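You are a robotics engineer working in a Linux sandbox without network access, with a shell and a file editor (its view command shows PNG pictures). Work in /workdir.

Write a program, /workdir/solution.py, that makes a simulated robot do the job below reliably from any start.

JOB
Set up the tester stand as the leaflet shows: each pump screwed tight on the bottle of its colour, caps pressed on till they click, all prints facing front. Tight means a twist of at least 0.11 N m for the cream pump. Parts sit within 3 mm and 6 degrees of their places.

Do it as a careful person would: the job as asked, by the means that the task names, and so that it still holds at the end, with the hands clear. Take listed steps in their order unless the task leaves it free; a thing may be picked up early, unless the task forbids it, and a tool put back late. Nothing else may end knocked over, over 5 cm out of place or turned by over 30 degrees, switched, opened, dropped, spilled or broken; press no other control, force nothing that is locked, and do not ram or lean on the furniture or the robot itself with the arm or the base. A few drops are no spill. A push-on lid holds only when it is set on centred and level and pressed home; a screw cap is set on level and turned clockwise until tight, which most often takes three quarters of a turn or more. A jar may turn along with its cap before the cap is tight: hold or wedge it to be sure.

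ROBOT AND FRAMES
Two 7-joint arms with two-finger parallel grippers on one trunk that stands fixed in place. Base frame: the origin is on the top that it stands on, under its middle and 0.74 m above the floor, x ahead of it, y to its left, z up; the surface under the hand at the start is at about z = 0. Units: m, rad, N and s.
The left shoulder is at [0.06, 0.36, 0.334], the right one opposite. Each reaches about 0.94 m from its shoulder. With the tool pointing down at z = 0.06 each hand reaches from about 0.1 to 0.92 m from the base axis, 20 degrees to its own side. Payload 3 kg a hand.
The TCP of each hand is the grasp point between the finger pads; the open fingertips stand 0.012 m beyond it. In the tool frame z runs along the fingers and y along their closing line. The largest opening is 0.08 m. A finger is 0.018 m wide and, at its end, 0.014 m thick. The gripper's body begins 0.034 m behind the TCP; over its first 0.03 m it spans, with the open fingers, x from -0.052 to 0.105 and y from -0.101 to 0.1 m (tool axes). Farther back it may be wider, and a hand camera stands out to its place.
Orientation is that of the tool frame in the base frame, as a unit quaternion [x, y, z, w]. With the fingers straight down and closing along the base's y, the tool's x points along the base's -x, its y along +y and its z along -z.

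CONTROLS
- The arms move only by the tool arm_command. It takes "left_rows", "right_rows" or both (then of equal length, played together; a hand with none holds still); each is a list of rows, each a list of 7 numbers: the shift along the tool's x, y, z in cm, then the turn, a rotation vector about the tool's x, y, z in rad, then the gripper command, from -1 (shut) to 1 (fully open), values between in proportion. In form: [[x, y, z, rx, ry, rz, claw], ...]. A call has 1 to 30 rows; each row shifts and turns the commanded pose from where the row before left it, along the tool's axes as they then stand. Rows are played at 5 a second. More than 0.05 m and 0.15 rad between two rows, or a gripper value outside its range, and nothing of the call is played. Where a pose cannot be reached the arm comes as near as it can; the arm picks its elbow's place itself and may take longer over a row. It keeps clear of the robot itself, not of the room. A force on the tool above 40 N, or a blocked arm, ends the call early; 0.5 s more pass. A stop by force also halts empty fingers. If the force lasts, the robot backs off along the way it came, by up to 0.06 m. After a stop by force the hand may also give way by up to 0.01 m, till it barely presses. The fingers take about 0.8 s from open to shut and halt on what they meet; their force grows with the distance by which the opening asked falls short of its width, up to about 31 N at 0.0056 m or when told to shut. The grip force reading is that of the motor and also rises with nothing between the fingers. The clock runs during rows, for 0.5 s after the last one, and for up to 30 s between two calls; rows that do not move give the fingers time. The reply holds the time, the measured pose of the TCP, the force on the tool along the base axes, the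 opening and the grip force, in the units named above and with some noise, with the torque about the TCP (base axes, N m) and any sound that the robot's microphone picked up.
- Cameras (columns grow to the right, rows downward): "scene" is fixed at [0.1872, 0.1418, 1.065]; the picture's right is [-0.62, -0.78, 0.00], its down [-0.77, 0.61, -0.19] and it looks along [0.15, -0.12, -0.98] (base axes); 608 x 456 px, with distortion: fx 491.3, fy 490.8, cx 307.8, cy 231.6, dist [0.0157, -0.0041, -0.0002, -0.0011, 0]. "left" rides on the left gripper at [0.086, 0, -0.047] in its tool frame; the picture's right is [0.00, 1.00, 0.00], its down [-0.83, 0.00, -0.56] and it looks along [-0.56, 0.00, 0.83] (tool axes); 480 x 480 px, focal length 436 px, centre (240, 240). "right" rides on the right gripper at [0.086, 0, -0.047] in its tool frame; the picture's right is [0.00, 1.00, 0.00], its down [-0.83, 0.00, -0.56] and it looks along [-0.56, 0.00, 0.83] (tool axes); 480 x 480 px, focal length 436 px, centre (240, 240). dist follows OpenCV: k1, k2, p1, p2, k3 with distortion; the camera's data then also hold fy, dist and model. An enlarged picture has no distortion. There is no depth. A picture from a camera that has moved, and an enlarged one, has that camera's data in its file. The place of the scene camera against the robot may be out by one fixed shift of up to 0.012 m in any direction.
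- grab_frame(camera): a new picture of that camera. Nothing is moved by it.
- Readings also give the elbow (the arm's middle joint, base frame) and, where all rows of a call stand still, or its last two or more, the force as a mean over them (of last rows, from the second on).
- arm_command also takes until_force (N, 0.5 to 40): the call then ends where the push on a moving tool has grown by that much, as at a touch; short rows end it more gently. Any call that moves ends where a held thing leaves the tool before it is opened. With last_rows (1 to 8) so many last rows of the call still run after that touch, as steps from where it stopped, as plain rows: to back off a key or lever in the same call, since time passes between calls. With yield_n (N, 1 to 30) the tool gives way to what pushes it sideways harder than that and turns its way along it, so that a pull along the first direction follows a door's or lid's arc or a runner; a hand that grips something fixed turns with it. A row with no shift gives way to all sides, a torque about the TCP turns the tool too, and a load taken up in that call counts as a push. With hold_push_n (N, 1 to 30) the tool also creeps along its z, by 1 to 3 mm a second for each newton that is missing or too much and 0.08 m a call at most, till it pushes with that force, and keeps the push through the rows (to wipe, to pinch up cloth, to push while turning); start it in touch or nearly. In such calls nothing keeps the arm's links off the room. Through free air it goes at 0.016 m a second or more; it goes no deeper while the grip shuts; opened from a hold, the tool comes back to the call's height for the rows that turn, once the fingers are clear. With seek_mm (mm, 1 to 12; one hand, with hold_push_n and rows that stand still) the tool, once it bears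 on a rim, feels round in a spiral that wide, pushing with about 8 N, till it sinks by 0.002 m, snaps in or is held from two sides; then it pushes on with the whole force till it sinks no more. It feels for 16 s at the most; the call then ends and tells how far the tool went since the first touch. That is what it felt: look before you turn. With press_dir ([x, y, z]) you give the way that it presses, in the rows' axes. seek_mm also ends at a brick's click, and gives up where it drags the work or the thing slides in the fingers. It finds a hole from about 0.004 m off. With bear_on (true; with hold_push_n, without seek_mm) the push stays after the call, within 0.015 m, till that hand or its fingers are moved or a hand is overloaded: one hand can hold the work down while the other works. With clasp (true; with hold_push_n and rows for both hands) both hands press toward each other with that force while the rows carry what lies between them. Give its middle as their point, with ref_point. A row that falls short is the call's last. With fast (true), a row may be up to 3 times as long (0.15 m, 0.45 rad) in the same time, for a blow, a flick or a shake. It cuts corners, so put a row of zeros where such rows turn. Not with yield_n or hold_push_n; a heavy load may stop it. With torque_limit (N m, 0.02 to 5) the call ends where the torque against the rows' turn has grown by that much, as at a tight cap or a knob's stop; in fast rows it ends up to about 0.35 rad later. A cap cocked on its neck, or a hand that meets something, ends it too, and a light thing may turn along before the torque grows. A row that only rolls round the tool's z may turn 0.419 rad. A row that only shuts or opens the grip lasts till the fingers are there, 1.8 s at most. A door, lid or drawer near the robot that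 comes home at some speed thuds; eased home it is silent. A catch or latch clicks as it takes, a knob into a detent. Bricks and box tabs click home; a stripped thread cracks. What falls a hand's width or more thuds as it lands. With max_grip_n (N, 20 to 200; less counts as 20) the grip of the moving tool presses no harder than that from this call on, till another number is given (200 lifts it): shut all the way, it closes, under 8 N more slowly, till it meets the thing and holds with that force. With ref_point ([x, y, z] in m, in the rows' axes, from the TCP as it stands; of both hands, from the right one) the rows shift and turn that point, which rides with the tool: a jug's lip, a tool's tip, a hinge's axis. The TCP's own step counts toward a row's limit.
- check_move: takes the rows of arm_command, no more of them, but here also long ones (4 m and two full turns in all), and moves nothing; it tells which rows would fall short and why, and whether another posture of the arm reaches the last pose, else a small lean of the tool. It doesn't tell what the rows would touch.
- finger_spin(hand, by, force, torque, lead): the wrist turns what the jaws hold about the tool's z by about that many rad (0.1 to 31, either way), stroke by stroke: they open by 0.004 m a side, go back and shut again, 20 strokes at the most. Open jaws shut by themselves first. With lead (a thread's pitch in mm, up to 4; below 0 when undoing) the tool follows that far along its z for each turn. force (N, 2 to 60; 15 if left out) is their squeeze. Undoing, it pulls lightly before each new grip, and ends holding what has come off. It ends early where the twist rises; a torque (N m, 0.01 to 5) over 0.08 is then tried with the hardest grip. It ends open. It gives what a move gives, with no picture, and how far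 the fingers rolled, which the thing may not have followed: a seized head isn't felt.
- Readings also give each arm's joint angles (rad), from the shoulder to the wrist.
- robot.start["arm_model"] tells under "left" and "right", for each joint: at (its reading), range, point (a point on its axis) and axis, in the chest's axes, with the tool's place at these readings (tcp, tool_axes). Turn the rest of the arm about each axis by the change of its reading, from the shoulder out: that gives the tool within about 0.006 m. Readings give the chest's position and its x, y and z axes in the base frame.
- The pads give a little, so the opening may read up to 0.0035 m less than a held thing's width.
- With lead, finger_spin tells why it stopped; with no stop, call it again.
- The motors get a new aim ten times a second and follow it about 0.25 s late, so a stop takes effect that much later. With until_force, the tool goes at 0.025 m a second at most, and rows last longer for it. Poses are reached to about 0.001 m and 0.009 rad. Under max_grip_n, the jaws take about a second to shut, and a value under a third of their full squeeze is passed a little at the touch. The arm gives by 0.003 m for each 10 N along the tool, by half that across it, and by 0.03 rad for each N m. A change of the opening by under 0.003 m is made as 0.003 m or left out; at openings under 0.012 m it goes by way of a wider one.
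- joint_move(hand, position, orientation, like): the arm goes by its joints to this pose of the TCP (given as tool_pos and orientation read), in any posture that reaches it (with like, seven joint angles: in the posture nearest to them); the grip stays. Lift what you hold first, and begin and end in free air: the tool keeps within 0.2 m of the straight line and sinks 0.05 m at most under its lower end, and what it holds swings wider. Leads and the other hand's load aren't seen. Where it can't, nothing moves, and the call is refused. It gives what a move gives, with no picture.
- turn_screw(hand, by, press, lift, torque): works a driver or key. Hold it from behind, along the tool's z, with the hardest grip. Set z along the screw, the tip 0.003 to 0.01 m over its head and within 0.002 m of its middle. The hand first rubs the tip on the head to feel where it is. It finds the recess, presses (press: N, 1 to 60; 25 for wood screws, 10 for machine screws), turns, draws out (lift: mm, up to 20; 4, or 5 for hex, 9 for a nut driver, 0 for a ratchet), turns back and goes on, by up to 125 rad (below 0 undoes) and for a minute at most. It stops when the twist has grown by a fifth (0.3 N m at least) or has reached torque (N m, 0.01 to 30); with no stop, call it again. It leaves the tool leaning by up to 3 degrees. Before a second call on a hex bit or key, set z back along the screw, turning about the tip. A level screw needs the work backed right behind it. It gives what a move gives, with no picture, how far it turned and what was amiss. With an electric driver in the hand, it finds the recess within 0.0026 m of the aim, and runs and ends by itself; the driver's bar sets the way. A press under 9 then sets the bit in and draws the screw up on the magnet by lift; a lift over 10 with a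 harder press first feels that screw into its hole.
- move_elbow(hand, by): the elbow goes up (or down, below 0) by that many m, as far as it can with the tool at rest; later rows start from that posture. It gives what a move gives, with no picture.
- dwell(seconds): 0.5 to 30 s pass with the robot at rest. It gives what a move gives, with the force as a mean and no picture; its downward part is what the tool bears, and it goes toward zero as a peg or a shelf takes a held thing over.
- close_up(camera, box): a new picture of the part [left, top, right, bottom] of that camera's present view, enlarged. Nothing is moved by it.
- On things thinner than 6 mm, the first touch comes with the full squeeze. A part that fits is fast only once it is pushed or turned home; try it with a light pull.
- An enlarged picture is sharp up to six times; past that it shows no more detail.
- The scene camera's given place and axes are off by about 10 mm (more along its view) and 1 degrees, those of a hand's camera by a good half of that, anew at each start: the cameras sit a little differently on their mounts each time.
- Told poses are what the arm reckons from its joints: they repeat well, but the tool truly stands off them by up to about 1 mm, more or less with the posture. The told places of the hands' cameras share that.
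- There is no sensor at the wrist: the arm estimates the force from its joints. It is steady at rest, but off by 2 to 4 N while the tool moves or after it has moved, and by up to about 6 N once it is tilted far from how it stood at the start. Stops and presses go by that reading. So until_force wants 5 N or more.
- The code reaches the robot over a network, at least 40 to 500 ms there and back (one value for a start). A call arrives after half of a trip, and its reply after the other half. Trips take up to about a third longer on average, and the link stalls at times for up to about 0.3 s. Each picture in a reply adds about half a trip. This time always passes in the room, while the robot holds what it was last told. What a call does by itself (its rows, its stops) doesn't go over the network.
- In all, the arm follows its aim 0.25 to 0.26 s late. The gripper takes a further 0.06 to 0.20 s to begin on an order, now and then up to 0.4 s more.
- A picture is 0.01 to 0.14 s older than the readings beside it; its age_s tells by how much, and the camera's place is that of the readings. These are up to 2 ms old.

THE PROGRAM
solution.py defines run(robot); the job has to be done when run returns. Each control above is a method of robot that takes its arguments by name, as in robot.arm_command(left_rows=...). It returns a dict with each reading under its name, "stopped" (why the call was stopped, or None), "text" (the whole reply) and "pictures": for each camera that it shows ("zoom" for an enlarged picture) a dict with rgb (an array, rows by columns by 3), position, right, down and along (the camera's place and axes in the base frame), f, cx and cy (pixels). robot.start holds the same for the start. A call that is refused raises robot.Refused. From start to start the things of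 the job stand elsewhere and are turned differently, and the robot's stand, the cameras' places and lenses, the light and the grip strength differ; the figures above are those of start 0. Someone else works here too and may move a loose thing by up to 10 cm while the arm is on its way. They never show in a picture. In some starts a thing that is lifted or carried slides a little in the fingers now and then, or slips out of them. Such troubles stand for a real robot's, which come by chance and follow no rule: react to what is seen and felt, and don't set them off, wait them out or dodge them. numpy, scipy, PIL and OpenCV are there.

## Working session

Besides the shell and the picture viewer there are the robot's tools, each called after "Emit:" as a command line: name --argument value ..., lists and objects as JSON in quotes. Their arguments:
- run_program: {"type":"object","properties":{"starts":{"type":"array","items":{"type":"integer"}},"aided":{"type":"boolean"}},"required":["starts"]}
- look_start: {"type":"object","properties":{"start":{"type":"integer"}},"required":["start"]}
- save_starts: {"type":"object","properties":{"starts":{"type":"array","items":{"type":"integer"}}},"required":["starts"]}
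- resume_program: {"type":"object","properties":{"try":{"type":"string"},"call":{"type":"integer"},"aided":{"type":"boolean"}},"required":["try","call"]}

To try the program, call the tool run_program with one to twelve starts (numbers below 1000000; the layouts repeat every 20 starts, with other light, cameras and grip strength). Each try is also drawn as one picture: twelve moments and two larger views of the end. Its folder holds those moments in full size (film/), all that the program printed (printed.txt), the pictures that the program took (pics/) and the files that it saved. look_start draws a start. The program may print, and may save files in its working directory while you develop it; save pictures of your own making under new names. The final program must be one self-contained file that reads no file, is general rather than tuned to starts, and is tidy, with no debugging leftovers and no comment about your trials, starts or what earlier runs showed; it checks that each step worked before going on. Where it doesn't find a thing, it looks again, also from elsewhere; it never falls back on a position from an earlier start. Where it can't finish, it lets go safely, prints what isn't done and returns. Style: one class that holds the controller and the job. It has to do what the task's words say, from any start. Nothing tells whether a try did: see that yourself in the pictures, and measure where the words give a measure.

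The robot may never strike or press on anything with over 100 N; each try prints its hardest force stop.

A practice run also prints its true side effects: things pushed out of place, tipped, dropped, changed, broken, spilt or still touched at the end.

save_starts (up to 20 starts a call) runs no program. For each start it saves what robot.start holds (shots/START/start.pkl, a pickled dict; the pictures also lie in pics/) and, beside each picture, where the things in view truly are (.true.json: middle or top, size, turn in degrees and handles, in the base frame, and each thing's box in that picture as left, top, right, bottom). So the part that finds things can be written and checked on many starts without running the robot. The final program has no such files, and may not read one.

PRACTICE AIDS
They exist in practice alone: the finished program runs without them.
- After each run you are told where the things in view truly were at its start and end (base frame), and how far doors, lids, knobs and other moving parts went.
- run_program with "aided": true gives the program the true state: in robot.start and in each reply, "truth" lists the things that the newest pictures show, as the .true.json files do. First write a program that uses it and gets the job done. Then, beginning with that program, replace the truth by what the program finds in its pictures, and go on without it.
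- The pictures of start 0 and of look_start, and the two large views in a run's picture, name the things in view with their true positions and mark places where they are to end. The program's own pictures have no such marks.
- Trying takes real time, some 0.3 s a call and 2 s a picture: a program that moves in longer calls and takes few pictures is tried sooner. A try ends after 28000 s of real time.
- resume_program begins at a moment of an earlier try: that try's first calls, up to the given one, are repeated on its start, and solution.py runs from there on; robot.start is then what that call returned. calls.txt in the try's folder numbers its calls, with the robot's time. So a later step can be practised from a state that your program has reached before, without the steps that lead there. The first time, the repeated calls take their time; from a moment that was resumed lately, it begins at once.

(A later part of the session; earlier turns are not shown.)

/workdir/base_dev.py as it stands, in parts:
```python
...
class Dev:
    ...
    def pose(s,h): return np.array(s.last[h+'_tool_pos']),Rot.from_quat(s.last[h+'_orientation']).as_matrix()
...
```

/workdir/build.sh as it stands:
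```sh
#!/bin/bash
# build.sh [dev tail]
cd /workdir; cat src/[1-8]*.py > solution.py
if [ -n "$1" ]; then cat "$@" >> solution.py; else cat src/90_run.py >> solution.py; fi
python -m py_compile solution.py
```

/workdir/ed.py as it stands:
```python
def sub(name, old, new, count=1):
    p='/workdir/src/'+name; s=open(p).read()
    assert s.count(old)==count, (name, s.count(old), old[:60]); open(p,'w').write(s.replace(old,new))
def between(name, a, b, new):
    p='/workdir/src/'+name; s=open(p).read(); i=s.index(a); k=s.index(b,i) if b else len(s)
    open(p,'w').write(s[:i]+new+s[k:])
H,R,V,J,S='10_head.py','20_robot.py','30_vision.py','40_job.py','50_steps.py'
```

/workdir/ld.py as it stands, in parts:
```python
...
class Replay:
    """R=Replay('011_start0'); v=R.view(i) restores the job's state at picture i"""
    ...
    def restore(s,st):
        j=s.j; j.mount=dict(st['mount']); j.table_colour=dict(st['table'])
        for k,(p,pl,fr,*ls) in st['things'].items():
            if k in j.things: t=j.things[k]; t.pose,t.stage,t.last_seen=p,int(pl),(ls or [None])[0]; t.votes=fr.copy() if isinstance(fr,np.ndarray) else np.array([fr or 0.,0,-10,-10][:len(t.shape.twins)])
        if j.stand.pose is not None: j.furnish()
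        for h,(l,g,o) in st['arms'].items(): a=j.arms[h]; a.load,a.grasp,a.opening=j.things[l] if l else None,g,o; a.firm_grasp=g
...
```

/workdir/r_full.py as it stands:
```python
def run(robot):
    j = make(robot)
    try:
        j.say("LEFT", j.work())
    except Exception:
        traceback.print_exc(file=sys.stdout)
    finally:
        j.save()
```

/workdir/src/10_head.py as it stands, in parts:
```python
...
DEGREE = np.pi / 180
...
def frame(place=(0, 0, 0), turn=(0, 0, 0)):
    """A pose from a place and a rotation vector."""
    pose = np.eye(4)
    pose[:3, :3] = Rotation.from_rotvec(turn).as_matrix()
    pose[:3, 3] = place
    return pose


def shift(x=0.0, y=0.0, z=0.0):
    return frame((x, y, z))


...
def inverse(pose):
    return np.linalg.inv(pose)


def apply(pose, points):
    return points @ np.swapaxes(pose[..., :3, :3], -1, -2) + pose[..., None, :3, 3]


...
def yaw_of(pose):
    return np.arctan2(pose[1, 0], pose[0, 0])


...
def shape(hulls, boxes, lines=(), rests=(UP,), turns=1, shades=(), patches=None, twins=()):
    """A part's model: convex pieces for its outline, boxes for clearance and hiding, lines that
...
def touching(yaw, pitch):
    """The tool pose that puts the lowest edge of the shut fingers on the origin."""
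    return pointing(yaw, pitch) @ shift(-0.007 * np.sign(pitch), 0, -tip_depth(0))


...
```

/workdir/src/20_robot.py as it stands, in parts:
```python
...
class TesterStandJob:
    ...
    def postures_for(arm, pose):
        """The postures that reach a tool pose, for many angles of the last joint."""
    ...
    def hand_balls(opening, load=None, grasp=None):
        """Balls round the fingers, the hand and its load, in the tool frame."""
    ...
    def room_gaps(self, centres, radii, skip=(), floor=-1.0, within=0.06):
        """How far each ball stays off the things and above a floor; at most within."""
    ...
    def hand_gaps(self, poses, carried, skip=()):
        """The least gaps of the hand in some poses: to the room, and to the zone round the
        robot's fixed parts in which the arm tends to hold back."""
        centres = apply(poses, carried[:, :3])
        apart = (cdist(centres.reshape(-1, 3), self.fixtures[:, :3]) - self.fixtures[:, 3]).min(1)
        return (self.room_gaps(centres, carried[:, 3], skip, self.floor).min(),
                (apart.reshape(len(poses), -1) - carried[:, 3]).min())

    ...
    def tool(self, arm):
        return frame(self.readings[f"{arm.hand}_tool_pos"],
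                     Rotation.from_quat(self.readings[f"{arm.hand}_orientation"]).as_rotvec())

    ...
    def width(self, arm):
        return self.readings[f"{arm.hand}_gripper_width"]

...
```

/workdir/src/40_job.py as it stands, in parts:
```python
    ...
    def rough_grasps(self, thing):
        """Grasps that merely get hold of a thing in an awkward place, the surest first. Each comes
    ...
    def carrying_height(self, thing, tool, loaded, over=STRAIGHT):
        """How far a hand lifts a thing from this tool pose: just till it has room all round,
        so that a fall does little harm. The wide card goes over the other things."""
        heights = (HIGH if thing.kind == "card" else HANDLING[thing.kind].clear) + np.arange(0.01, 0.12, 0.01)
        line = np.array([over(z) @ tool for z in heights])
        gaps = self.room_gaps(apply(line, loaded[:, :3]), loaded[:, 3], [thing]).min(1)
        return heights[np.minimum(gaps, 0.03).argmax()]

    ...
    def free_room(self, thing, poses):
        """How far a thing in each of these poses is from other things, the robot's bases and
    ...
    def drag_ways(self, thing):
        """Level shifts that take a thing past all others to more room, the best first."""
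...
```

```bash
cd /workdir && python - <<'E'
from ed import *
sub(J,'return heights[np.minimum(gaps, 0.03).argmax()]','return heights[np.minimum(gaps, 0.045).argmax()]')
E
export OMP_NUM_THREADS=1; timeout 300 python t83.py 4 13 > o1.txt 2>&1 & timeout 300 python t83.py 10 17 > o2.txt 2>&1; wait; cat o1.txt o2.txt; ./build.sh dev.py r_full.py
```

```text
4 68s bot:2L0.3z7,7,14,9 bot:4L0.5z6,6,16,12 bot:2L0.3z7,7,12,12 pum:1L0.4z13,13,17,15 pum:1L0.2z13,13,16,15 pum:1L0.2z12,12,16,15 cap:1L0.4z6,6,19,19 cap:2L0.4z6,6,19,19 cap:1L0.3z6,6,19,19 blo:2L0.3z6,6,14,14 car:1L0.3z13,12,14,14
13 63s bot:1L0.2z11,11,11,11 bot:4L0.4z13,12,14,12 bot:1L0.3z12,12,13,12 pum:1L0.4z13,13,16,15 pum:1L0.3z13,13,16,15 pum:1L0.2z12,12,15,15 cap:2L0.4z6,6,19,19 cap:2L0.3z6,6,19,19 cap:1L0.3z6,6,19,19 blo:1L0.1z12,11,13,13 car:1L0.3z13,13,14,14
10 73s bot:3L0.6z5,5,13,10 bot:3L0.5z7,7,14,12t8 bot:3L0.4z6,4,12,12 pum:1L0.4z17,14,18,15 pum:1L0.2z13,13,15,15 pum:1L0.2z13,13,15,15 cap:2L0.3z11,11,19,19 cap:1L0.4z6,6,19,19 cap:1L0.3z6,6,19,19 block:- car:1L0.3z14,14,14,14
17 103s bot:1L0.1z6,6,9,9 pum:3L0.5z13,9,15,15 pum:1L0.2z13,13,15,15 pum:1L0.2z12,12,15,15 cap:2L0.3z6,6,19,19 cap:3L0.3z7,7,19,19 cap:2L0.4z6,6,19,19 blo:2L0.2z6,6,13,13 car:1L0.2z14,13,15,13
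```

Emit:
run_program --starts '[2100,2101,2103,2104,2106,2107,2110,2111,2113,2114,2117,2118]' --aided true

```text
start 2100: the program ran to its end; ended at 1070 s after 514 calls; force stops 0; side effects: none; picture: runs/034_start2100/film.png
truly, at the start (base frame, m): hand cream bottle middle [0.435, 0.359, 0.048], turned -31.0 degrees; hand cream bottle middle [0.445, 0.474, 0.048], turned -103.0 degrees; hand cream bottle middle [0.31, 0.375, 0.048], turned -45.0 degrees; poster card middle [0.547, 0.353, 0.098], turned -96.0 degrees; price block middle [0.153, 0.182, 0.013], turned -5.0 degrees; cream pump middle [0.462, -0.121, 0.064], turned -111.0 degrees; dust cap middle [0.177, -0.104, 0.015], turned -109.0 degrees; cream pump middle [0.5, -0.018, 0.064], turned -111.0 degrees; dust cap middle [0.269, -0.129, 0.015], turned -70.0 degrees; cream pump middle [0.481, -0.07, 0.064], turned -111.0 degrees; dust cap middle [0.251, -0.294, 0.015], turned -144.0 degrees; card rest middle [0.547, 0.353, 0.016], turned -96.0 degrees; leaflet middle [0.684, 0.1, 0.273], turned -90.0 degrees; pump rack middle [0.481, -0.07, 0.037], turned -111.0 degrees
truly, at the end (base frame, m): hand cream bottle middle [0.36, 0.185, 0.06], turned -89.0 degrees; hand cream bottle middle [0.36, 0.099, 0.06], turned -90.0 degrees; hand cream bottle middle [0.361, 0.015, 0.06], turned -90.0 degrees; poster card middle [0.42, 0.099, 0.102], turned -90.0 degrees; price block middle [0.305, 0.1, 0.025], turned -90.0 degrees; cream pump middle [0.36, 0.185, 0.084], turned 96.0 degrees; dust cap middle [0.36, 0.099, 0.126], turned -62.0 degrees; cream pump middle [0.36, 0.099, 0.084], turned 95.0 degrees; dust cap middle [0.36, 0.185, 0.126], turned -33.0 degrees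; cream pump middle [0.361, 0.015, 0.084], turned 127.0 degrees; dust cap middle [0.361, 0.015, 0.126], turned 116.0 degrees
Setback: the card does not sit in its place.
[514 1070s] LEFT []
[514 1070s] real 1414s cpu 194s pictures 103

start 2101: the program ran to its end; ended at 1430 s after 651 calls; force stops 2, the hardest at 75 N; side effects: none; picture: runs/034_start2101/film.png
truly, at the start (base frame, m): hand cream bottle middle [0.248, 0.05, 0.048], turned -46.0 degrees; hand cream bottle middle [0.22, 0.168, 0.048], turned -124.0 degrees; hand cream bottle middle [0.32, 0.057, 0.048], turned -74.0 degrees; poster card middle [0.478, 0.057, 0.098], turned -122.0 degrees; price block middle [0.3, -0.382, 0.013], turned 6.0 degrees; cream pump middle [0.552, -0.479, 0.064], turned -71.0 degrees; dust cap middle [0.366, -0.499, 0.015], turned -60.0 degrees; cream pump middle [0.516, -0.375, 0.064], turned -71.0 degrees; dust cap middle [0.339, -0.556, 0.015], turned -98.0 degrees; cream pump middle [0.534, -0.427, 0.064], turned -71.0 degrees; dust cap middle [0.267, -0.619, 0.015], turned 138.0 degrees; leaflet middle [0.684, -0.2, 0.273], turned -90.0 degrees; pump rack middle [0.534, -0.427, 0.037], turned -71.0 degrees; card rest middle [0.478, 0.057, 0.016], turned -122.0 degrees
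truly, at the end (base frame, m): hand cream bottle middle [0.36, -0.115, 0.06], turned -89.0 degrees; hand cream bottle middle [0.359, -0.201, 0.06], turned -90.0 degrees; hand cream bottle middle [0.36, -0.285, 0.06], turned -90.0 degrees; poster card middle [0.42, -0.2, 0.102], turned -90.0 degrees; price block middle [0.305, -0.201, 0.025], turned -90.0 degrees; cream pump middle [0.36, -0.115, 0.084], turned -123.0 degrees; dust cap middle [0.36, -0.285, 0.126], turned -28.0 degrees; cream pump middle [0.359, -0.201, 0.084], turned -70.0 degrees; dust cap middle [0.36, -0.115, 0.126], turned -18.0 degrees; cream pump middle [0.36, -0.285, 0.084], turned -88.0 degrees; dust cap middle [0.359, -0.201, 0.126], turned -75.0 degrees
[57 130s] STOP arm_command stopped in row 6 (right hand): the held thing left the tool; the commanded pose is now the measured one
[57 130s] heard thud
Setback: the green bottle slipped out of the fingers.
[73 163s]    set_down green bottle [ 0.379   0.2002 -0.    ] [-0. -0.  1.]
[159 329s] STOP arm_command stopped in row 5 (left hand): the held thing left the tool; the commanded pose is now the measured one
Setback: the orange bottle slipped out of the fingers.
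[176 360s]    set_down orange bottle [0.2791 0.1473 0.016 ] [-0.  1.  0.]
[224 453s] STOP arm_command stopped in row 5 (right hand): the force on the tool passed its limit at 54 N (the readings are from after the stop); the commande
Setback: a hand met something hard.
[230 464s] STOP arm_command stopped in row 5 (right hand): the force on the tool passed its limit at 75 N (the readings are from after the stop); the commande
Setback: a hand met something hard.
[607 1344s] STOP arm_command stopped in row 4 (left hand): the held thing left the tool; the commanded pose is now the measured one
Setback: the card slipped out of the fingers.
[648 1430s] LEFT []
[648 1430s] real 1895s cpu 261s pictures 131

start 2103: the program ran to its end; ended at 1194 s after 578 calls; force stops 0; side effects: none; picture: runs/034_start2103/film.png
truly, at the start (base frame, m): hand cream bottle middle [0.45, 0.506, 0.048], turned -73.0 degrees; hand cream bottle middle [0.208, 0.6, 0.048], turned -14.0 degrees; hand cream bottle middle [0.355, 0.432, 0.048], turned -34.0 degrees; poster card middle [0.524, 0.437, 0.098], turned -91.0 degrees; price block middle [0.093, 0.089, 0.013], turned -21.0 degrees; cream pump middle [0.487, -0.112, 0.064], turned -81.0 degrees; dust cap middle [0.347, -0.036, 0.015], turned 171.0 degrees; cream pump middle [0.47, -0.004, 0.064], turned -81.0 degrees; dust cap middle [0.339, -0.083, 0.015], turned -102.0 degrees; cream pump middle [0.478, -0.058, 0.064], turned -81.0 degrees; dust cap middle [0.214, -0.049, 0.015], turned 159.0 degrees; leaflet middle [0.684, 0.2, 0.273], turned -90.0 degrees; pump rack middle [0.478, -0.058, 0.037], turned -81.0 degrees; card rest middle [0.524, 0.437, 0.016], turned -91.0 degrees
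truly, at the end (base frame, m): hand cream bottle middle [0.36, 0.285, 0.06], turned -89.0 degrees; hand cream bottle middle [0.36, 0.2, 0.06], turned -90.0 degrees; hand cream bottle middle [0.36, 0.115, 0.06], turned -90.0 degrees; poster card middle [0.42, 0.2, 0.102], turned -90.0 degrees; price block middle [0.306, 0.2, 0.025], turned -90.0 degrees; cream pump middle [0.36, 0.285, 0.084], turned 143.0 degrees; dust cap middle [0.36, 0.115, 0.126], turned 161.0 degrees; cream pump middle [0.36, 0.2, 0.084], turned 146.0 degrees; dust cap middle [0.36, 0.2, 0.126], turned -91.0 degrees; cream pump middle [0.36, 0.115, 0.084], turned 128.0 degrees; dust cap middle [0.36, 0.285, 0.126], turned 154.0 degrees
Setback: the green bottle cannot be set in as it lies in the fingers.
Setback: the green bottle cannot be set in as it lies in the fingers.
[70 143s]    set_down green bottle [ 0.4498  0.5061 -0.    ] [ 0. -0.  1.]
Setback: the cap 3 is no longer where it was seen.
[578 1194s] LEFT []
[578 1194s] real 1627s cpu 202s pictures 115

start 2104: the program ran to its end; ended at 1085 s after 526 calls; force stops 0; side effects: none; picture: runs/034_start2104/film.png
truly, at the start (base frame, m): hand cream bottle middle [0.112, -0.035, 0.048], turned 89.0 degrees; hand cream bottle middle [0.205, -0.093, 0.048], turned -28.0 degrees; poster card middle [0.271, 0.135, 0.098], turned -71.0 degrees; price block middle [0.378, -0.418, 0.013], turned 171.0 degrees; cream pump middle [0.705, -0.307, 0.064], turned -43.0 degrees; dust cap middle [0.617, -0.362, 0.015], turned -10.0 degrees; cream pump middle [0.624, -0.232, 0.064], turned -43.0 degrees; dust cap middle [0.521, -0.492, 0.015], turned 174.0 degrees; cream pump middle [0.664, -0.269, 0.064], turned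 -43.0 degrees; dust cap middle [0.677, -0.402, 0.015], turned -82.0 degrees; leaflet middle [0.625, 0.059, 0.273], turned -45.0 degrees; card rest middle [0.271, 0.135, 0.016], turned -71.0 degrees; pump rack middle [0.664, -0.269, 0.037], turned -43.0 degrees
truly, at the end (base frame, m): hand cream bottle middle [0.336, -0.109, 0.06], turned -44.0 degrees; hand cream bottle middle [0.396, -0.17, 0.06], turned -44.0 degrees; hand cream bottle middle [0.456, -0.229, 0.06], turned -45.0 degrees; poster card middle [0.439, -0.127, 0.102], turned -45.0 degrees; price block middle [0.357, -0.208, 0.025], turned -45.0 degrees; cream pump middle [0.336, -0.109, 0.084], turned -147.0 degrees; dust cap middle [0.456, -0.229, 0.126], turned 46.0 degrees; cream pump middle [0.396, -0.17, 0.084], turned 126.0 degrees; dust cap middle [0.336, -0.109, 0.126], turned -127.0 degrees; cream pump middle [0.456, -0.229, 0.084], turned -162.0 degrees; dust cap middle [0.396, -0.17, 0.126], turned -50.0 degrees
[526 1085s] LEFT []
[526 1085s] real 1538s cpu 194s pictures 101

start 2106: the program ran to its end; ended at 1172 s after 514 calls; force stops 0; side effects: none; picture: runs/034_start2106/film.png
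truly, at the start (base frame, m): hand cream bottle middle [0.382, 0.346, 0.048], turned -66.0 degrees; hand cream bottle middle [0.307, 0.5, 0.048], turned -35.0 degrees; hand cream bottle middle [0.317, 0.292, 0.048], turned -13.0 degrees; poster card middle [0.535, 0.245, 0.098], turned -101.0 degrees; price block middle [0.174, 0.083, 0.013], turned 99.0 degrees; cream pump middle [0.414, -0.284, 0.064], turned -123.0 degrees; dust cap middle [0.303, -0.194, 0.015], turned -68.0 degrees; cream pump middle [0.473, -0.191, 0.064], turned -123.0 degrees; dust cap middle [0.28, -0.13, 0.015], turned -108.0 degrees; cream pump middle [0.444, -0.237, 0.064], turned -123.0 degrees; dust cap middle [0.222, -0.216, 0.015], turned 130.0 degrees; leaflet middle [0.684, 0.05, 0.273], turned -90.0 degrees; card rest middle [0.535, 0.245, 0.016], turned -101.0 degrees; pump rack middle [0.444, -0.237, 0.037], turned -123.0 degrees
truly, at the end (base frame, m): hand cream bottle middle [0.36, 0.135, 0.06], turned -90.0 degrees; hand cream bottle middle [0.36, 0.049, 0.06], turned -90.0 degrees; hand cream bottle middle [0.36, -0.035, 0.06], turned -91.0 degrees; poster card middle [0.42, 0.05, 0.102], turned -90.0 degrees; price block middle [0.306, 0.049, 0.025], turned -90.0 degrees; cream pump middle [0.36, 0.135, 0.084], turned 109.0 degrees; dust cap middle [0.36, 0.135, 0.126], turned -36.0 degrees; cream pump middle [0.36, 0.049, 0.084], turned 65.0 degrees; dust cap middle [0.36, 0.049, 0.126], turned -144.0 degrees; cream pump middle [0.36, -0.035, 0.084], turned 115.0 degrees; dust cap middle [0.36, -0.035, 0.126], turned 155.0 degrees
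[514 1172s] LEFT []
[514 1172s] real 1566s cpu 181s pictures 101

start 2107: the program ran to its end; ended at 1186 s after 526 calls; force stops 0; side effects: none; picture: runs/034_start2107/film.png
truly, at the start (base frame, m): hand cream bottle middle [0.234, 0.086, 0.048], turned -50.0 degrees; hand cream bottle middle [0.141, 0.121, 0.048], turned -76.0 degrees; poster card middle [0.325, 0.156, 0.098], turned -52.0 degrees; price block middle [0.456, -0.03, 0.013], turned -21.0 degrees; cream pump middle [0.676, -0.393, 0.064], turned -72.0 degrees; dust cap middle [0.424, -0.374, 0.015], turned -84.0 degrees; cream pump middle [0.643, -0.288, 0.064], turned -72.0 degrees; dust cap middle [0.432, -0.462, 0.015], turned -6.0 degrees; cream pump middle [0.659, -0.34, 0.064], turned -72.0 degrees; dust cap middle [0.571, -0.536, 0.015], turned -25.0 degrees; leaflet middle [0.604, 0.073, 0.273], turned -45.0 degrees; pump rack middle [0.659, -0.34, 0.037], turned -72.0 degrees
truly, at the end (base frame, m): hand cream bottle middle [0.336, -0.109, 0.06], turned -45.0 degrees; hand cream bottle middle [0.396, -0.17, 0.06], turned -44.0 degrees; hand cream bottle middle [0.456, -0.23, 0.06], turned -44.0 degrees; poster card middle [0.325, 0.156, 0.098], turned -52.0 degrees; price block middle [0.514, 0.008, 0.013], turned -19.0 degrees; cream pump middle [0.336, -0.109, 0.084], turned 150.0 degrees; dust cap middle [0.396, -0.17, 0.126], turned -50.0 degrees; cream pump middle [0.396, -0.17, 0.084], turned 131.0 degrees; dust cap middle [0.336, -0.109, 0.126], turned 58.0 degrees; cream pump middle [0.456, -0.23, 0.084], turned 134.0 degrees; dust cap middle [0.456, -0.23, 0.126], turned -33.0 degrees
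Setback: the block is no longer where it was seen.
Setback: no arm can move the block.
Setback: no arm can move the block.
Setback: no arm can move the block.
Setback: no arm can move the block.
Setback: no arm can move the block.
Setback: no arm can move the block.
Setback: no arm can move the block.
Setback: no arm can move the block.
Setback: no arm can move the block.
Setback: no arm can move the block.
Setback: no arm can move the block.
Setback: no arm can move the block.
[523 1186s] LEFT ['the price block in its slot', 'the card in its slot']
[523 1186s] real 1776s cpu 317s pictures 125

start 2110: the program ran to its end; ended at 1586 s after 687 calls; force stops 0; side effects: none; picture: runs/034_start2110/film.png
truly, at the start (base frame, m): hand cream bottle middle [0.281, 0.424, 0.048], turned -59.0 degrees; hand cream bottle middle [0.206, 0.507, 0.048], turned 95.0 degrees; hand cream bottle middle [0.314, 0.357, 0.048], turned -84.0 degrees; poster card middle [0.436, 0.374, 0.098], turned -123.0 degrees; price block middle [0.475, 0.159, 0.013], turned -89.0 degrees; cream pump middle [0.553, -0.186, 0.064], turned -55.0 degrees; dust cap middle [0.275, -0.089, 0.015], turned -97.0 degrees; cream pump middle [0.49, -0.096, 0.064], turned -55.0 degrees; dust cap middle [0.22, -0.209, 0.015], turned -47.0 degrees; cream pump middle [0.522, -0.141, 0.064], turned -55.0 degrees; dust cap middle [0.3, -0.235, 0.015], turned -118.0 degrees; leaflet middle [0.681, 0.102, 0.273], turned -90.0 degrees; pump rack middle [0.522, -0.141, 0.037], turned -55.0 degrees; card rest middle [0.436, 0.374, 0.016], turned -123.0 degrees
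truly, at the end (base frame, m): hand cream bottle middle [0.36, 0.185, 0.06], turned -90.0 degrees; hand cream bottle middle [0.36, 0.1, 0.06], turned -90.0 degrees; hand cream bottle middle [0.36, 0.015, 0.06], turned -89.0 degrees; poster card middle [0.42, 0.101, 0.102], turned -90.0 degrees; price block middle [0.306, 0.099, 0.025], turned -90.0 degrees; cream pump middle [0.36, 0.185, 0.084], turned -137.0 degrees; dust cap middle [0.36, 0.1, 0.126], turned -66.0 degrees; cream pump middle [0.36, 0.1, 0.084], turned 155.0 degrees; dust cap middle [0.36, 0.185, 0.126], turned -140.0 degrees; cream pump middle [0.36, 0.015, 0.084], turned -171.0 degrees; dust cap middle [0.36, 0.015, 0.126], turned -102.0 degrees
[57 122s]    set_down block [ 0.4289 -0.3499 -0.    ] [-0. -0.  1.]
Setback: no arm can move the green pump.
Setback: the green pump stopped 3 mm short of its seat.
[207 505s]    set_down green pump [ 0.5516 -0.1867  0.074 ] [ 0. -0.  1.]
Setback: the cap 1 does not sit in its place.
[463 1130s] heard thud
[483 1205s]    set_down cap 1 [0.3442 0.5503 0.0225] [-0.94 -0.   -0.34]
Setback: the cap 1 does not sit in its place.
[684 1586s] LEFT []
[684 1586s] real 2104s cpu 327s pictures 141

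start 2111: the program ran to its end; ended at 1330 s after 601 calls; force stops 0; side effects: none; picture: runs/034_start2111/film.png
truly, at the start (base frame, m): hand cream bottle middle [0.251, 0.534, 0.048], turned -96.0 degrees; hand cream bottle middle [0.275, 0.677, 0.048], turned -32.0 degrees; hand cream bottle middle [0.315, 0.425, 0.048], turned -37.0 degrees; poster card middle [0.425, 0.55, 0.098], turned -73.0 degrees; price block middle [0.427, 0.379, 0.013], turned -179.0 degrees; cream pump middle [0.51, -0.103, 0.064], turned -84.0 degrees; dust cap middle [0.271, -0.047, 0.015], turned -128.0 degrees; cream pump middle [0.498, 0.006, 0.064], turned -84.0 degrees; dust cap middle [0.416, -0.144, 0.015], turned -8.0 degrees; cream pump middle [0.504, -0.048, 0.064], turned -84.0 degrees; dust cap middle [0.347, -0.162, 0.015], turned -64.0 degrees; leaflet middle [0.684, 0.2, 0.273], turned -90.0 degrees; pump rack middle [0.504, -0.048, 0.037], turned -84.0 degrees; card rest middle [0.425, 0.55, 0.016], turned -73.0 degrees
truly, at the end (base frame, m): hand cream bottle middle [0.36, 0.285, 0.06], turned -89.0 degrees; hand cream bottle middle [0.36, 0.2, 0.06], turned -89.0 degrees; hand cream bottle middle [0.36, 0.115, 0.06], turned -90.0 degrees; poster card middle [0.42, 0.199, 0.102], turned -90.0 degrees; price block middle [0.306, 0.2, 0.025], turned -90.0 degrees; cream pump middle [0.36, 0.285, 0.084], turned 141.0 degrees; dust cap middle [0.36, 0.2, 0.126], turned -123.0 degrees; cream pump middle [0.36, 0.2, 0.084], turned 143.0 degrees; dust cap middle [0.36, 0.115, 0.126], turned 17.0 degrees; cream pump middle [0.36, 0.115, 0.084], turned 120.0 degrees; dust cap middle [0.36, 0.285, 0.126], turned -35.0 degrees
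Setback: the block is no longer where it was seen.
[71 174s]    set_down block [0.0808 0.7003 0.    ] [-0.  0.  1.]
Setback: the pink pump stopped 5 mm short of its seat.
[601 1330s] LEFT []
[601 1330s] real 1826s cpu 249s pictures 115

start 2113: the program ran to its end; ended at 1088 s after 517 calls; force stops 0; side effects: none; picture: runs/034_start2113/film.png
truly, at the start (base frame, m): hand cream bottle middle [0.165, -0.14, 0.048], turned 11.0 degrees; hand cream bottle middle [0.076, 0.063, 0.048], turned 164.0 degrees; hand cream bottle middle [0.219, -0.085, 0.048], turned 146.0 degrees; poster card middle [0.211, 0.081, 0.098], turned -46.0 degrees; price block middle [0.34, -0.31, 0.013], turned 110.0 degrees; cream pump middle [0.658, -0.375, 0.064], turned -69.0 degrees; dust cap middle [0.456, -0.459, 0.015], turned -24.0 degrees; cream pump middle [0.619, -0.272, 0.064], turned -69.0 degrees; dust cap middle [0.497, -0.406, 0.015], turned -67.0 degrees; cream pump middle [0.638, -0.324, 0.064], turned -69.0 degrees; dust cap middle [0.567, -0.438, 0.015], turned -30.0 degrees; leaflet middle [0.638, 0.047, 0.273], turned -46.0 degrees; pump rack middle [0.638, -0.324, 0.037], turned -69.0 degrees; card rest middle [0.211, 0.081, 0.016], turned -46.0 degrees
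truly, at the end (base frame, m): hand cream bottle middle [0.336, -0.109, 0.06], turned -45.0 degrees; hand cream bottle middle [0.396, -0.169, 0.06], turned -45.0 degrees; hand cream bottle middle [0.456, -0.229, 0.06], turned -45.0 degrees; poster card middle [0.438, -0.127, 0.102], turned -45.0 degrees; price block middle [0.358, -0.208, 0.025], turned -45.0 degrees; cream pump middle [0.336, -0.109, 0.084], turned 134.0 degrees; dust cap middle [0.456, -0.229, 0.126], turned 5.0 degrees; cream pump middle [0.396, -0.169, 0.084], turned 116.0 degrees; dust cap middle [0.396, -0.169, 0.126], turned -21.0 degrees; cream pump middle [0.456, -0.229, 0.084], turned 132.0 degrees; dust cap middle [0.336, -0.109, 0.126], turned 20.0 degrees
[517 1088s] LEFT []
[517 1088s] real 1538s cpu 203s pictures 104

start 2114: the program ran to its end; ended at 1855 s after 762 calls; force stops 0; side effects: none; picture: runs/034_start2114/film.png
truly, at the start (base frame, m): hand cream bottle middle [0.362, 0.34, 0.048], turned -80.0 degrees; hand cream bottle middle [0.411, 0.523, 0.048], turned -138.0 degrees; hand cream bottle middle [0.193, 0.108, 0.048], turned -46.0 degrees; poster card middle [0.552, 0.27, 0.098], turned -84.0 degrees; price block middle [0.17, -0.117, 0.013], turned 90.0 degrees; cream pump middle [0.491, -0.315, 0.064], turned -121.0 degrees; dust cap middle [0.384, -0.302, 0.015], turned 72.0 degrees; cream pump middle [0.548, -0.221, 0.064], turned -121.0 degrees; dust cap middle [0.341, -0.191, 0.015], turned -79.0 degrees; cream pump middle [0.52, -0.268, 0.064], turned -121.0 degrees; dust cap middle [0.318, -0.339, 0.015], turned -81.0 degrees; leaflet middle [0.684, 0.0, 0.273], turned -90.0 degrees; pump rack middle [0.52, -0.268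, 0.037], turned -121.0 degrees; card rest middle [0.554, 0.27, 0.016], turned -84.0 degrees
truly, at the end (base frame, m): hand cream bottle middle [0.36, 0.085, 0.06], turned -89.0 degrees; hand cream bottle middle [0.36, 0.0, 0.06], turned -90.0 degrees; hand cream bottle middle [0.36, -0.085, 0.06], turned -90.0 degrees; poster card middle [0.42, 0.0, 0.102], turned -90.0 degrees; price block middle [0.306, 0.0, 0.025], turned -90.0 degrees; cream pump middle [0.36, 0.085, 0.084], turned 116.0 degrees; dust cap middle [0.36, -0.085, 0.126], turned 85.0 degrees; cream pump middle [0.36, 0.0, 0.084], turned -125.0 degrees; dust cap middle [0.36, 0.085, 0.126], turned -82.0 degrees; cream pump middle [0.36, -0.085, 0.084], turned -152.0 degrees; dust cap middle [0.36, 0.0, 0.126], turned 57.0 degrees
Setback: the pink pump stopped 5 mm short of its seat.
Setback: the orange pump stopped 4 mm short of its seat.
Setback: the orange pump stopped 6 mm short of its seat.
[344 871s]    set_down orange pump [ 0.519  -0.2679  0.074 ] [-0.  0.  1.]
[498 1238s] heard thud
Setback: the cap 2 does not sit in its place.
Setback: the card stopped 3 mm short of its seat.
[759 1855s] LEFT []
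[759 1855s] real 2284s cpu 276s pictures 161

start 2117: the program ran to its end; ended at 1209 s after 556 calls; force stops 0; side effects: none; picture: runs/034_start2117/film.png
truly, at the start (base frame, m): hand cream bottle middle [0.414, 0.201, 0.048], turned -28.0 degrees; hand cream bottle middle [0.407, 0.34, 0.048], turned -79.0 degrees; hand cream bottle middle [0.347, 0.095, 0.048], turned 21.0 degrees; poster card middle [0.521, 0.092, 0.098], turned -96.0 degrees; cream pump middle [0.387, -0.402, 0.064], turned -123.0 degrees; dust cap middle [0.198, -0.227, 0.015], turned -124.0 degrees; cream pump middle [0.447, -0.31, 0.064], turned -123.0 degrees; dust cap middle [0.28, -0.371, 0.015], turned -115.0 degrees; cream pump middle [0.417, -0.356, 0.064], turned -123.0 degrees; dust cap middle [0.305, -0.511, 0.015], turned -121.0 degrees; leaflet middle [0.687, -0.06, 0.273], turned -90.0 degrees; card rest middle [0.521, 0.092, 0.016], turned -96.0 degrees; pump rack middle [0.417, -0.356, 0.037], turned -123.0 degrees
truly, at the end (base frame, m): hand cream bottle middle [0.36, -0.015, 0.06], turned -89.0 degrees; hand cream bottle middle [0.36, -0.1, 0.06], turned -90.0 degrees; hand cream bottle middle [0.36, -0.185, 0.06], turned -89.0 degrees; poster card middle [0.42, -0.101, 0.102], turned -90.0 degrees; price block middle [0.306, -0.1, 0.025], turned -90.0 degrees; cream pump middle [0.36, -0.015, 0.084], turned 143.0 degrees; dust cap middle [0.36, -0.185, 0.126], turned -71.0 degrees; cream pump middle [0.36, -0.1, 0.084], turned 89.0 degrees; dust cap middle [0.36, -0.015, 0.126], turned 88.0 degrees; cream pump middle [0.36, -0.185, 0.084], turned 83.0 degrees; dust cap middle [0.36, -0.1, 0.126], turned -97.0 degrees
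Setback: the block is no longer where it was seen.
[555 1209s] LEFT ['the block as the leaflet shows it']
[555 1209s] real 1771s cpu 273s pictures 110

start 2118: the program ran to its end; ended at 1323 s after 560 calls; force stops 0; side effects: none; picture: runs/034_start2118/film.png
truly, at the start (base frame, m): hand cream bottle middle [0.196, 0.038, 0.048], turned -87.0 degrees; hand cream bottle middle [0.33, 0.129, 0.048], turned 173.0 degrees; hand cream bottle middle [0.272, 0.014, 0.048], turned -39.0 degrees; poster card middle [0.456, 0.061, 0.098], turned -57.0 degrees; price block middle [0.245, -0.137, 0.013], turned 105.0 degrees; cream pump middle [0.53, -0.515, 0.064], turned -69.0 degrees; dust cap middle [0.336, -0.419, 0.015], turned -101.0 degrees; cream pump middle [0.491, -0.413, 0.064], turned -69.0 degrees; dust cap middle [0.338, -0.552, 0.015], turned -76.0 degrees; cream pump middle [0.51, -0.464, 0.064], turned -69.0 degrees; dust cap middle [0.238, -0.578, 0.015], turned -82.0 degrees; leaflet middle [0.684, -0.2, 0.273], turned -90.0 degrees; pump rack middle [0.51, -0.464, 0.037], turned -69.0 degrees; card rest middle [0.456, 0.061, 0.016], turned -57.0 degrees
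truly, at the end (base frame, m): hand cream bottle middle [0.36, -0.115, 0.06], turned -89.0 degrees; hand cream bottle middle [0.36, -0.2, 0.06], turned -90.0 degrees; hand cream bottle middle [0.36, -0.285, 0.06], turned -89.0 degrees; poster card middle [0.42, -0.2, 0.102], turned -90.0 degrees; price block middle [0.305, -0.2, 0.025], turned -90.0 degrees; cream pump middle [0.36, -0.115, 0.084], turned 174.0 degrees; dust cap middle [0.36, -0.2, 0.126], turned -66.0 degrees; cream pump middle [0.36, -0.2, 0.084], turned 158.0 degrees; dust cap middle [0.36, -0.115, 0.126], turned 0.0 degrees; cream pump middle [0.36, -0.285, 0.084], turned -65.0 degrees; dust cap middle [0.36, -0.285, 0.126], turned -27.0 degrees
[62 144s]    set_down block [0.3795 0.3003 0.    ] [-0.  0.  1.]
[559 1323s] LEFT []
[559 1323s] real 1824s cpu 267s pictures 109
```

```bash
cd /workdir; awk '$1>=217 && $1<=250' runs/034_start2101/moves.txt | cut -c1-190; awk -F'[[ ]' '$2>=195 && $2<=260' runs/034_start2101/notes.txt | cut -c1-200
```

```text
218 444s p61 l joint swing<travel<take_turn<take<take<fetch<instal [0.5799, 0.1453, 0.4757] F [-0.2, -0.5, 1.0] w 0.0536  
219 447s p61 l joint swing<swing<travel<take_turn<take<take<fetch< [0.4506, 0.6302, 0.4566] F [1.2, -0.4, 0.4] w 0.0536  
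220 449s p61 l joint swing<swing<travel<take_turn<take<take<fetch< [0.0493, 0.7444, 0.4126] F [1.9, 1.3, 1.3] w 0.0536  
221 452s p61 r joint swing<travel<take_turn<take<take<fetch<instal [0.5446, -0.4796, 0.2125] F [0.2, -1.3, -1.0] w 0.0421  
222 453s p61 r arm_c set_fingers<take<take<fetch<install<attempt<a [0.5441, -0.4802, 0.2124] F [0.7, -0.9, -1.0] w 0.0499  
224 456s p62 r arm_c glide<take<take<fetch<install<attempt<attempt [0.544, -0.4812, 0.1471] F [-0.6, -1.5, -0.6] w 0.0499 stopped in row 5 (right hand): the force on the tool passed its limi
225 457s p62 r arm_c set_fingers<back_out<back_out<attempt<attempt [0.544, -0.4812, 0.1469] F [-0.4, -0.9, -0.5] w 0.058  
226 459s p62 r arm_c glide<back_out<back_out<attempt<attempt<work< [0.5437, -0.4792, 0.2128] F [0.6, 2.1, -1.2] w 0.058  
227 463s p62 r joint swing<travel<take_turn<take<take<fetch<instal [0.543, -0.4809, 0.2124] F [0.1, 0.3, -0.8] w 0.058  
228 464s p62 r arm_c set_fingers<take<take<fetch<install<attempt<a [0.543, -0.481, 0.2124] F [0.0, 0.3, -0.8] w 0.0499  
230 466s p63 r arm_c glide<take<take<fetch<install<attempt<attempt [0.5425, -0.4814, 0.1472] F [-1.2, 2.3, 2.9] w 0.0499 stopped in row 5 (right hand): the force on the tool passed its limit
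231 467s p63 r arm_c set_fingers<back_out<back_out<attempt<attempt [0.5425, -0.4813, 0.1469] F [0.7, 0.0, 0.3] w 0.0577  
232 469s p63 r arm_c glide<back_out<back_out<attempt<attempt<work< [0.543, -0.481, 0.2125] F [0.3, -0.4, -1.8] w 0.0577  
233 473s p63 r joint swing<travel<take_turn<take<take<fetch<instal [0.5428, -0.4799, 0.2122] F [0.4, 0.4, -0.6] w 0.0577  
234 474s p63 r arm_c set_fingers<take<take<fetch<install<attempt<a [0.5428, -0.4799, 0.2121] F [0.6, 0.3, -0.7] w 0.0359  
236 477s p64 r arm_c glide<take<take<fetch<install<attempt<attempt [0.5426, -0.479, 0.1389] F [-0.2, 0.9, 0.3] w 0.0359  
238 479s p65 r arm_c glide<settle<take<take<fetch<install<attempt< [0.5423, -0.4801, 0.1394] F [-0.3, 0.1, -1.7] w 0.0359  
239 482s p65 r arm_c glide<blocked<grip<take<take<fetch<install<at [0.5467, -0.4794, 0.0907] F [0.4, 0.8, -0.9] w 0.0359  
240 483s p65 r arm_c glide<settle<grip<take<take<fetch<install<att [0.5481, -0.4796, 0.0919] F [-0.2, 0.2, -2.1] w 0.0359  
241 484s p65 r arm_c glide<settle<grip<take<take<fetch<install<att [0.5474, -0.4803, 0.0907] F [0.6, -0.3, -0.8] w 0.0359  
242 485s p65 r arm_c glide<settle<grip<take<take<fetch<install<att [0.5473, -0.4803, 0.0906] F [0.0, -0.8, -0.1] w 0.0359  
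243 486s p65 r arm_c set_fingers<grip<take<take<fetch<install<atte [0.5475, -0.4801, 0.0919] F [1.1, -0.4, 1.9] w 0.0265  
244 489s p65 r arm_c glide<blocked<lift<take<take<fetch<install<at [0.5419, -0.4799, 0.121] F [1.1, 1.4, -1.4] w 0.0265  
245 491s p65 r arm_c glide<lift<take<take<fetch<install<attempt<at [0.5423, -0.4798, 0.2122] F [0.4, 1.1, -1.2] w 0.0265  
246 496s p65 r joint swing<travel<take_turn<hover<set_in<install<a [0.4992, -0.3962, 0.2281] F [0.9, 0.2, -0.3] w 0.0265  
247 498s p65 r joint swing<travel<take_turn<hover<set_in<install<a [0.3619, -0.1178, 0.2324] F [0.4, 0.8, -0.6] w 0.0265  
248 500s p65 r arm_c glide<hover<set_in<install<attempt<attempt<wo [0.3619, -0.118, 0.2314] F [1.8, 0.2, -0.7] w 0.0265  
250 502s p66 r arm_c glide<hover<set_in<install<attempt<attempt<wo [0.3625, -0.1173, 0.1915] F [0.6, 1.0, -0.3] w 0.0265  
[207 418s p58]    load 57 orange bottle  [ 0.7  1.4 -0.7] [-0.  0.  0.] err [-0.3  1.3  0.3] yaw -0.1 tilt 0.3/1 base [0. 0.]
[209 421s p59]    load 58 orange bottle  [ 0.3 -0.3 -0.3] [ 0.  0. -0.] err [ 0.7 -0.6  0.7] yaw 0.5 tilt 0.2/0 base [-0.8  0.2]
[217 433s p61] done the orange bottle in its socket left err [ 0.2 -0.9 -0.5] yaw 0.1 tilt 0.0/0 
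[217 433s p61]    take green pump right up [ 0. -0.  1.] grasp [-4.  0. 17.] [ 0.42  0.   -0.91] cost 5.9 top 0.121 votes [0.]
[224 453s p62] STOP arm_command stopped in row 5 (right hand): the force on the tool passed its limit at 54 N (the readings are from after the stop); the commande
[224 456s p62] SETBACK a hand met something hard
[226 459s p62]    take green pump right up [ 0. -0.  1.] grasp [-4.  0. 17.] [ 0.42  0.   -0.91] cost 4.9 top 0.121 votes [0.]
[230 464s p63] STOP arm_command stopped in row 5 (right hand): the force on the tool passed its limit at 75 N (the readings are from after the stop); the commande
[230 466s p63] SETBACK a hand met something hard
[232 469s p63]    take green pump right up [0. 0. 1.] grasp [-4.  0. 17.] [ 0.42  0.   -0.91] cost 4.9 top 0.121 votes [0.]
[249 500s p66]    load 65 green pump  [-0.8  0.3  0.4] [ 0.  0. -0.] err [ 0.3  0.5 -0.5] tilt 0.1/1 base [1.  0.2]
[251 502s p67]    load 66 green pump  [-0.8  0.1  0.4] [-0.  0.  0.] err [-0.4 -0.1 -0.4] tilt 0.3/1 base [0.8 0.1]
[259 518s p69] done the green pump on its bottle right err [-0.2  0.1 -0. ] tilt 0.0/0 
```

```bash
cd /workdir && cat > t84.py <<'E'
from ld import *
for run,ns in (('034_start2101',(224,230,236)),('033_start2081',(306,))):
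  R=Replay(run); j=R.j
  for c in R.d['calls']:
    if c['n'] in ns:
        R.restore(R.log[c['p']-1]['state']); j.readings=c['reply']; a=j.arms['right']; j.floor=0
        T=j.tool(a); L=inverse(j.stand.pose)@T; w=j.width(a); hb=j.hand_balls(w)
        g=j.room_gaps(apply(shift(z=-.003)@T,hb[:,:3]),hb[:,3],[t for t in j.things.values() if t.kind!='room'])
        cor=np.array([(x,s*(w/2+o),.012) for x in(-.009,.009) for s in(-1,1) for o in(0,.014)]); P=apply(L,cor); k=P[:,1].argmax()
        print(c['n'],L[:3,3].round(4),'y-axis',L[:3,1].round(2),'z',L[:3,2].round(2),'ball gap',g.min().round(4),hb[g.argmin()].round(3),'corner',P[k].round(4), 'stand',j.stand.pose[:2,3],yaw_of(j.stand.pose)/DEGREE)
E
python t84.py
```

```text
224 [0.2818 0.1833 0.1471] y-axis [-0.93 -0.36 -0.  ] z [-0.15  0.4  -0.9 ] ball gap 0.0009 [-0.003 -0.031  0.006  0.006] corner [0.3135 0.2096 0.1402] stand [ 0.36   -0.1999] -89.85493472425024
230 [0.282  0.1818 0.1472] y-axis [-0.92 -0.4  -0.  ] z [-0.17  0.39 -0.91] ball gap 0.0006 [-0.003 -0.031  0.006  0.006] corner [0.3124 0.2095 0.1402] stand [ 0.36   -0.1999] -89.85493472425024
236 [0.2796 0.1819 0.1389] y-axis [-1.    0.01 -0.  ] z [ 0.01  0.42 -0.91] ball gap 0.0095 [-0.003  0.024  0.006  0.006] corner [0.2478 0.1956 0.1317] stand [ 0.36   -0.1999] -89.85493472425024
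306 [0.2824 0.1831 0.1316] y-axis [-0.95 -0.31  0.  ] z [-0.13  0.4  -0.91] ball gap 0.0015 [-0.003 -0.024  0.006  0.006] corner [0.3087 0.2056 0.1245] stand [ 0.3614 -0.1994] -89.85917708321828
```

```bash
cd /workdir && cat > t85.py <<'E'
from ld import *
R=Replay('034_start2107'); j=R.j
for i in range(len(R.log)-1,0,-1):
    R.restore(R.log[i]['state'])
    if j.things['block'].pose is not None: break
print(i,len(R.log)); R.restore(R.d['end']); j.readings=R.log[-1]['readings']; j.floor=0
B=j.things['block']; B.pose=frame((.514,.008,0),(0,0,-19*DEGREE))
for t in j.things.values():
    if t.pose is not None and t.kind in('block','rest','rack','card'): L=inverse(j.stand.pose)@t.pose; print(t.name,L[:3,3].round(3),round(yaw_of(L)/DEGREE))
W=j.drag_ways(B); print(len(W),[ (w@j.stand.pose[:3,:3]).round(2)[:2].tolist() for w in W[:12]])
print('room',j.free_room(B,B.pose[None])); print('rough',len(j.rough_grasps(B)))
hand=j.hand_balls(0); low,high=B.shape.boxes[0]; half=(high-low)/2
for part in (0,1,-1):
    top=apply(B.pose,(low+half+part*np.array([.046,0,0]))[None])[0]; top[2]=.026; best=[]
    for yaw,pitch in product(range(0,360,15),range(-75,76,15)):
        touch=shift(*top)@touching(yaw*DEGREE,pitch*DEGREE); g=j.hand_gaps(touch[None],hand,[B])[0]
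        over=shift(*touch[:3,2]/touch[2,2]*.11)@touch
        best.append((round(g,3),round(j.hand_gaps(np.linspace(over,touch,9),hand,[B])[0],3),(yaw+45)%360,pitch,[len(j.postures_for(a,touch)) for a in j.arms.values()]))
    print(part,[tuple(map(lambda x:x if isinstance(x,list) else float(x),b)) for b in sorted(best)[::-1][:6]])
E
python t85.py; grep -n "block" runs/034_start2107/notes.txt | cut -c1-170 | head -12
```

```text
124 125
rest [-0.281  0.18   0.   ] 173
rack [0.307 0.065 0.   ] -27
card [-0.281  0.18   0.008] 173
block [-0.042  0.209  0.   ] 26
28 [[-0.0, -0.04], [0.01, -0.04], [-0.01, -0.04], [0.02, -0.03], [-0.02, -0.03], [0.07, -0.04], [0.03, -0.03], [-0.03, -0.03], [0.06, -0.06], [0.13, -0.03], [0.03, -0.02], [-0.03, -0.02]]
room [0.0111]
rough 0
0 [(-0.004, -0.025, 315.0, -75.0, [25, 65]), (-0.008, -0.028, 240.0, -75.0, [58, 65]), (-0.009, -0.05, 300.0, -75.0, [31, 51]), (-0.012, -0.012, 60.0, 45.0, [108, 102]), (-0.012, -0.019, 90.0, 45.0, [36, 104]), (-0.012, -0.024, 120.0, 45.0, [18, 193])]
1 [(-0.012, -0.046, 285.0, -75.0, [31, 62]), (-0.012, -0.047, 255.0, -75.0, [50, 0]), (-0.013, -0.015, 105.0, 45.0, [24, 119]), (-0.013, -0.016, 75.0, 45.0, [52, 84]), (-0.013, -0.02, 120.0, 45.0, [12, 199]), (-0.013, -0.021, 60.0, 45.0, [74, 99])]
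-1 [(-0.002, -0.028, 330.0, -75.0, [31, 66]), (-0.005, -0.009, 345.0, -75.0, [0, 54]), (-0.005, -0.023, 315.0, -60.0, [43, 203]), (-0.008, -0.029, 285.0, -60.0, [52, 33]), (-0.008, -0.047, 315.0, -75.0, [35, 58]), (-0.009, -0.011, 330.0, -60.0, [41, 91])]
2:[41 64s p19]    take block right up [0. 0. 1.] grasp [-6.  0. 15.] [-0.  0. -1.] cost 4.8 top 0.170 votes [  2.6   0.  -12.6 -10. ]
3:[46 101s p21] SETBACK the block is no longer where it was seen
4:[52 110s p23]    locate block ('up [ 0. -0.  1.] merit 0.91', 'err [0.2 0.8 0. ] yaw -0.5 tilt 0.0/0')
5:[52 110s p23] done a clear way to the price block right  ['block']
9:[78 164s p30] done the green bottle in its socket right err [-0.1  0.5 -0.5] yaw -0.9 tilt 0.0/0 ['block']
13:[103 211s p37] done the pink bottle in its socket right err [ 0.2 -0.5 -0.5] yaw 0.1 tilt 0.0/0 ['block']
17:[132 268s p44] done the orange bottle in its socket left err [ 1.4  0.5 -0.5] yaw 0.1 tilt 0.0/0 ['block']
24:[164 333s p50] done the green pump on its bottle right err [-0.1 -0.5 -0. ] tilt 0.0/0 ['block']
26:[201 442s p53] done the green pump screwed tight right err [-0.1  0.5 -0. ] tilt 0.0/0 ['block']
30:[228 495s p59] done the pink pump on its bottle right err [ 0.2 -0.5 -0. ] tilt 0.0/0 ['block']
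32:[268 607s p62] done the pink pump screwed tight right err [ 0.2  0.5 -0. ] tilt 0.0/0 ['block']
36:[293 654s p68] done the orange pump on its bottle right err [ 0.4  0.5 -0. ] tilt 0.0/0 ['block']
```

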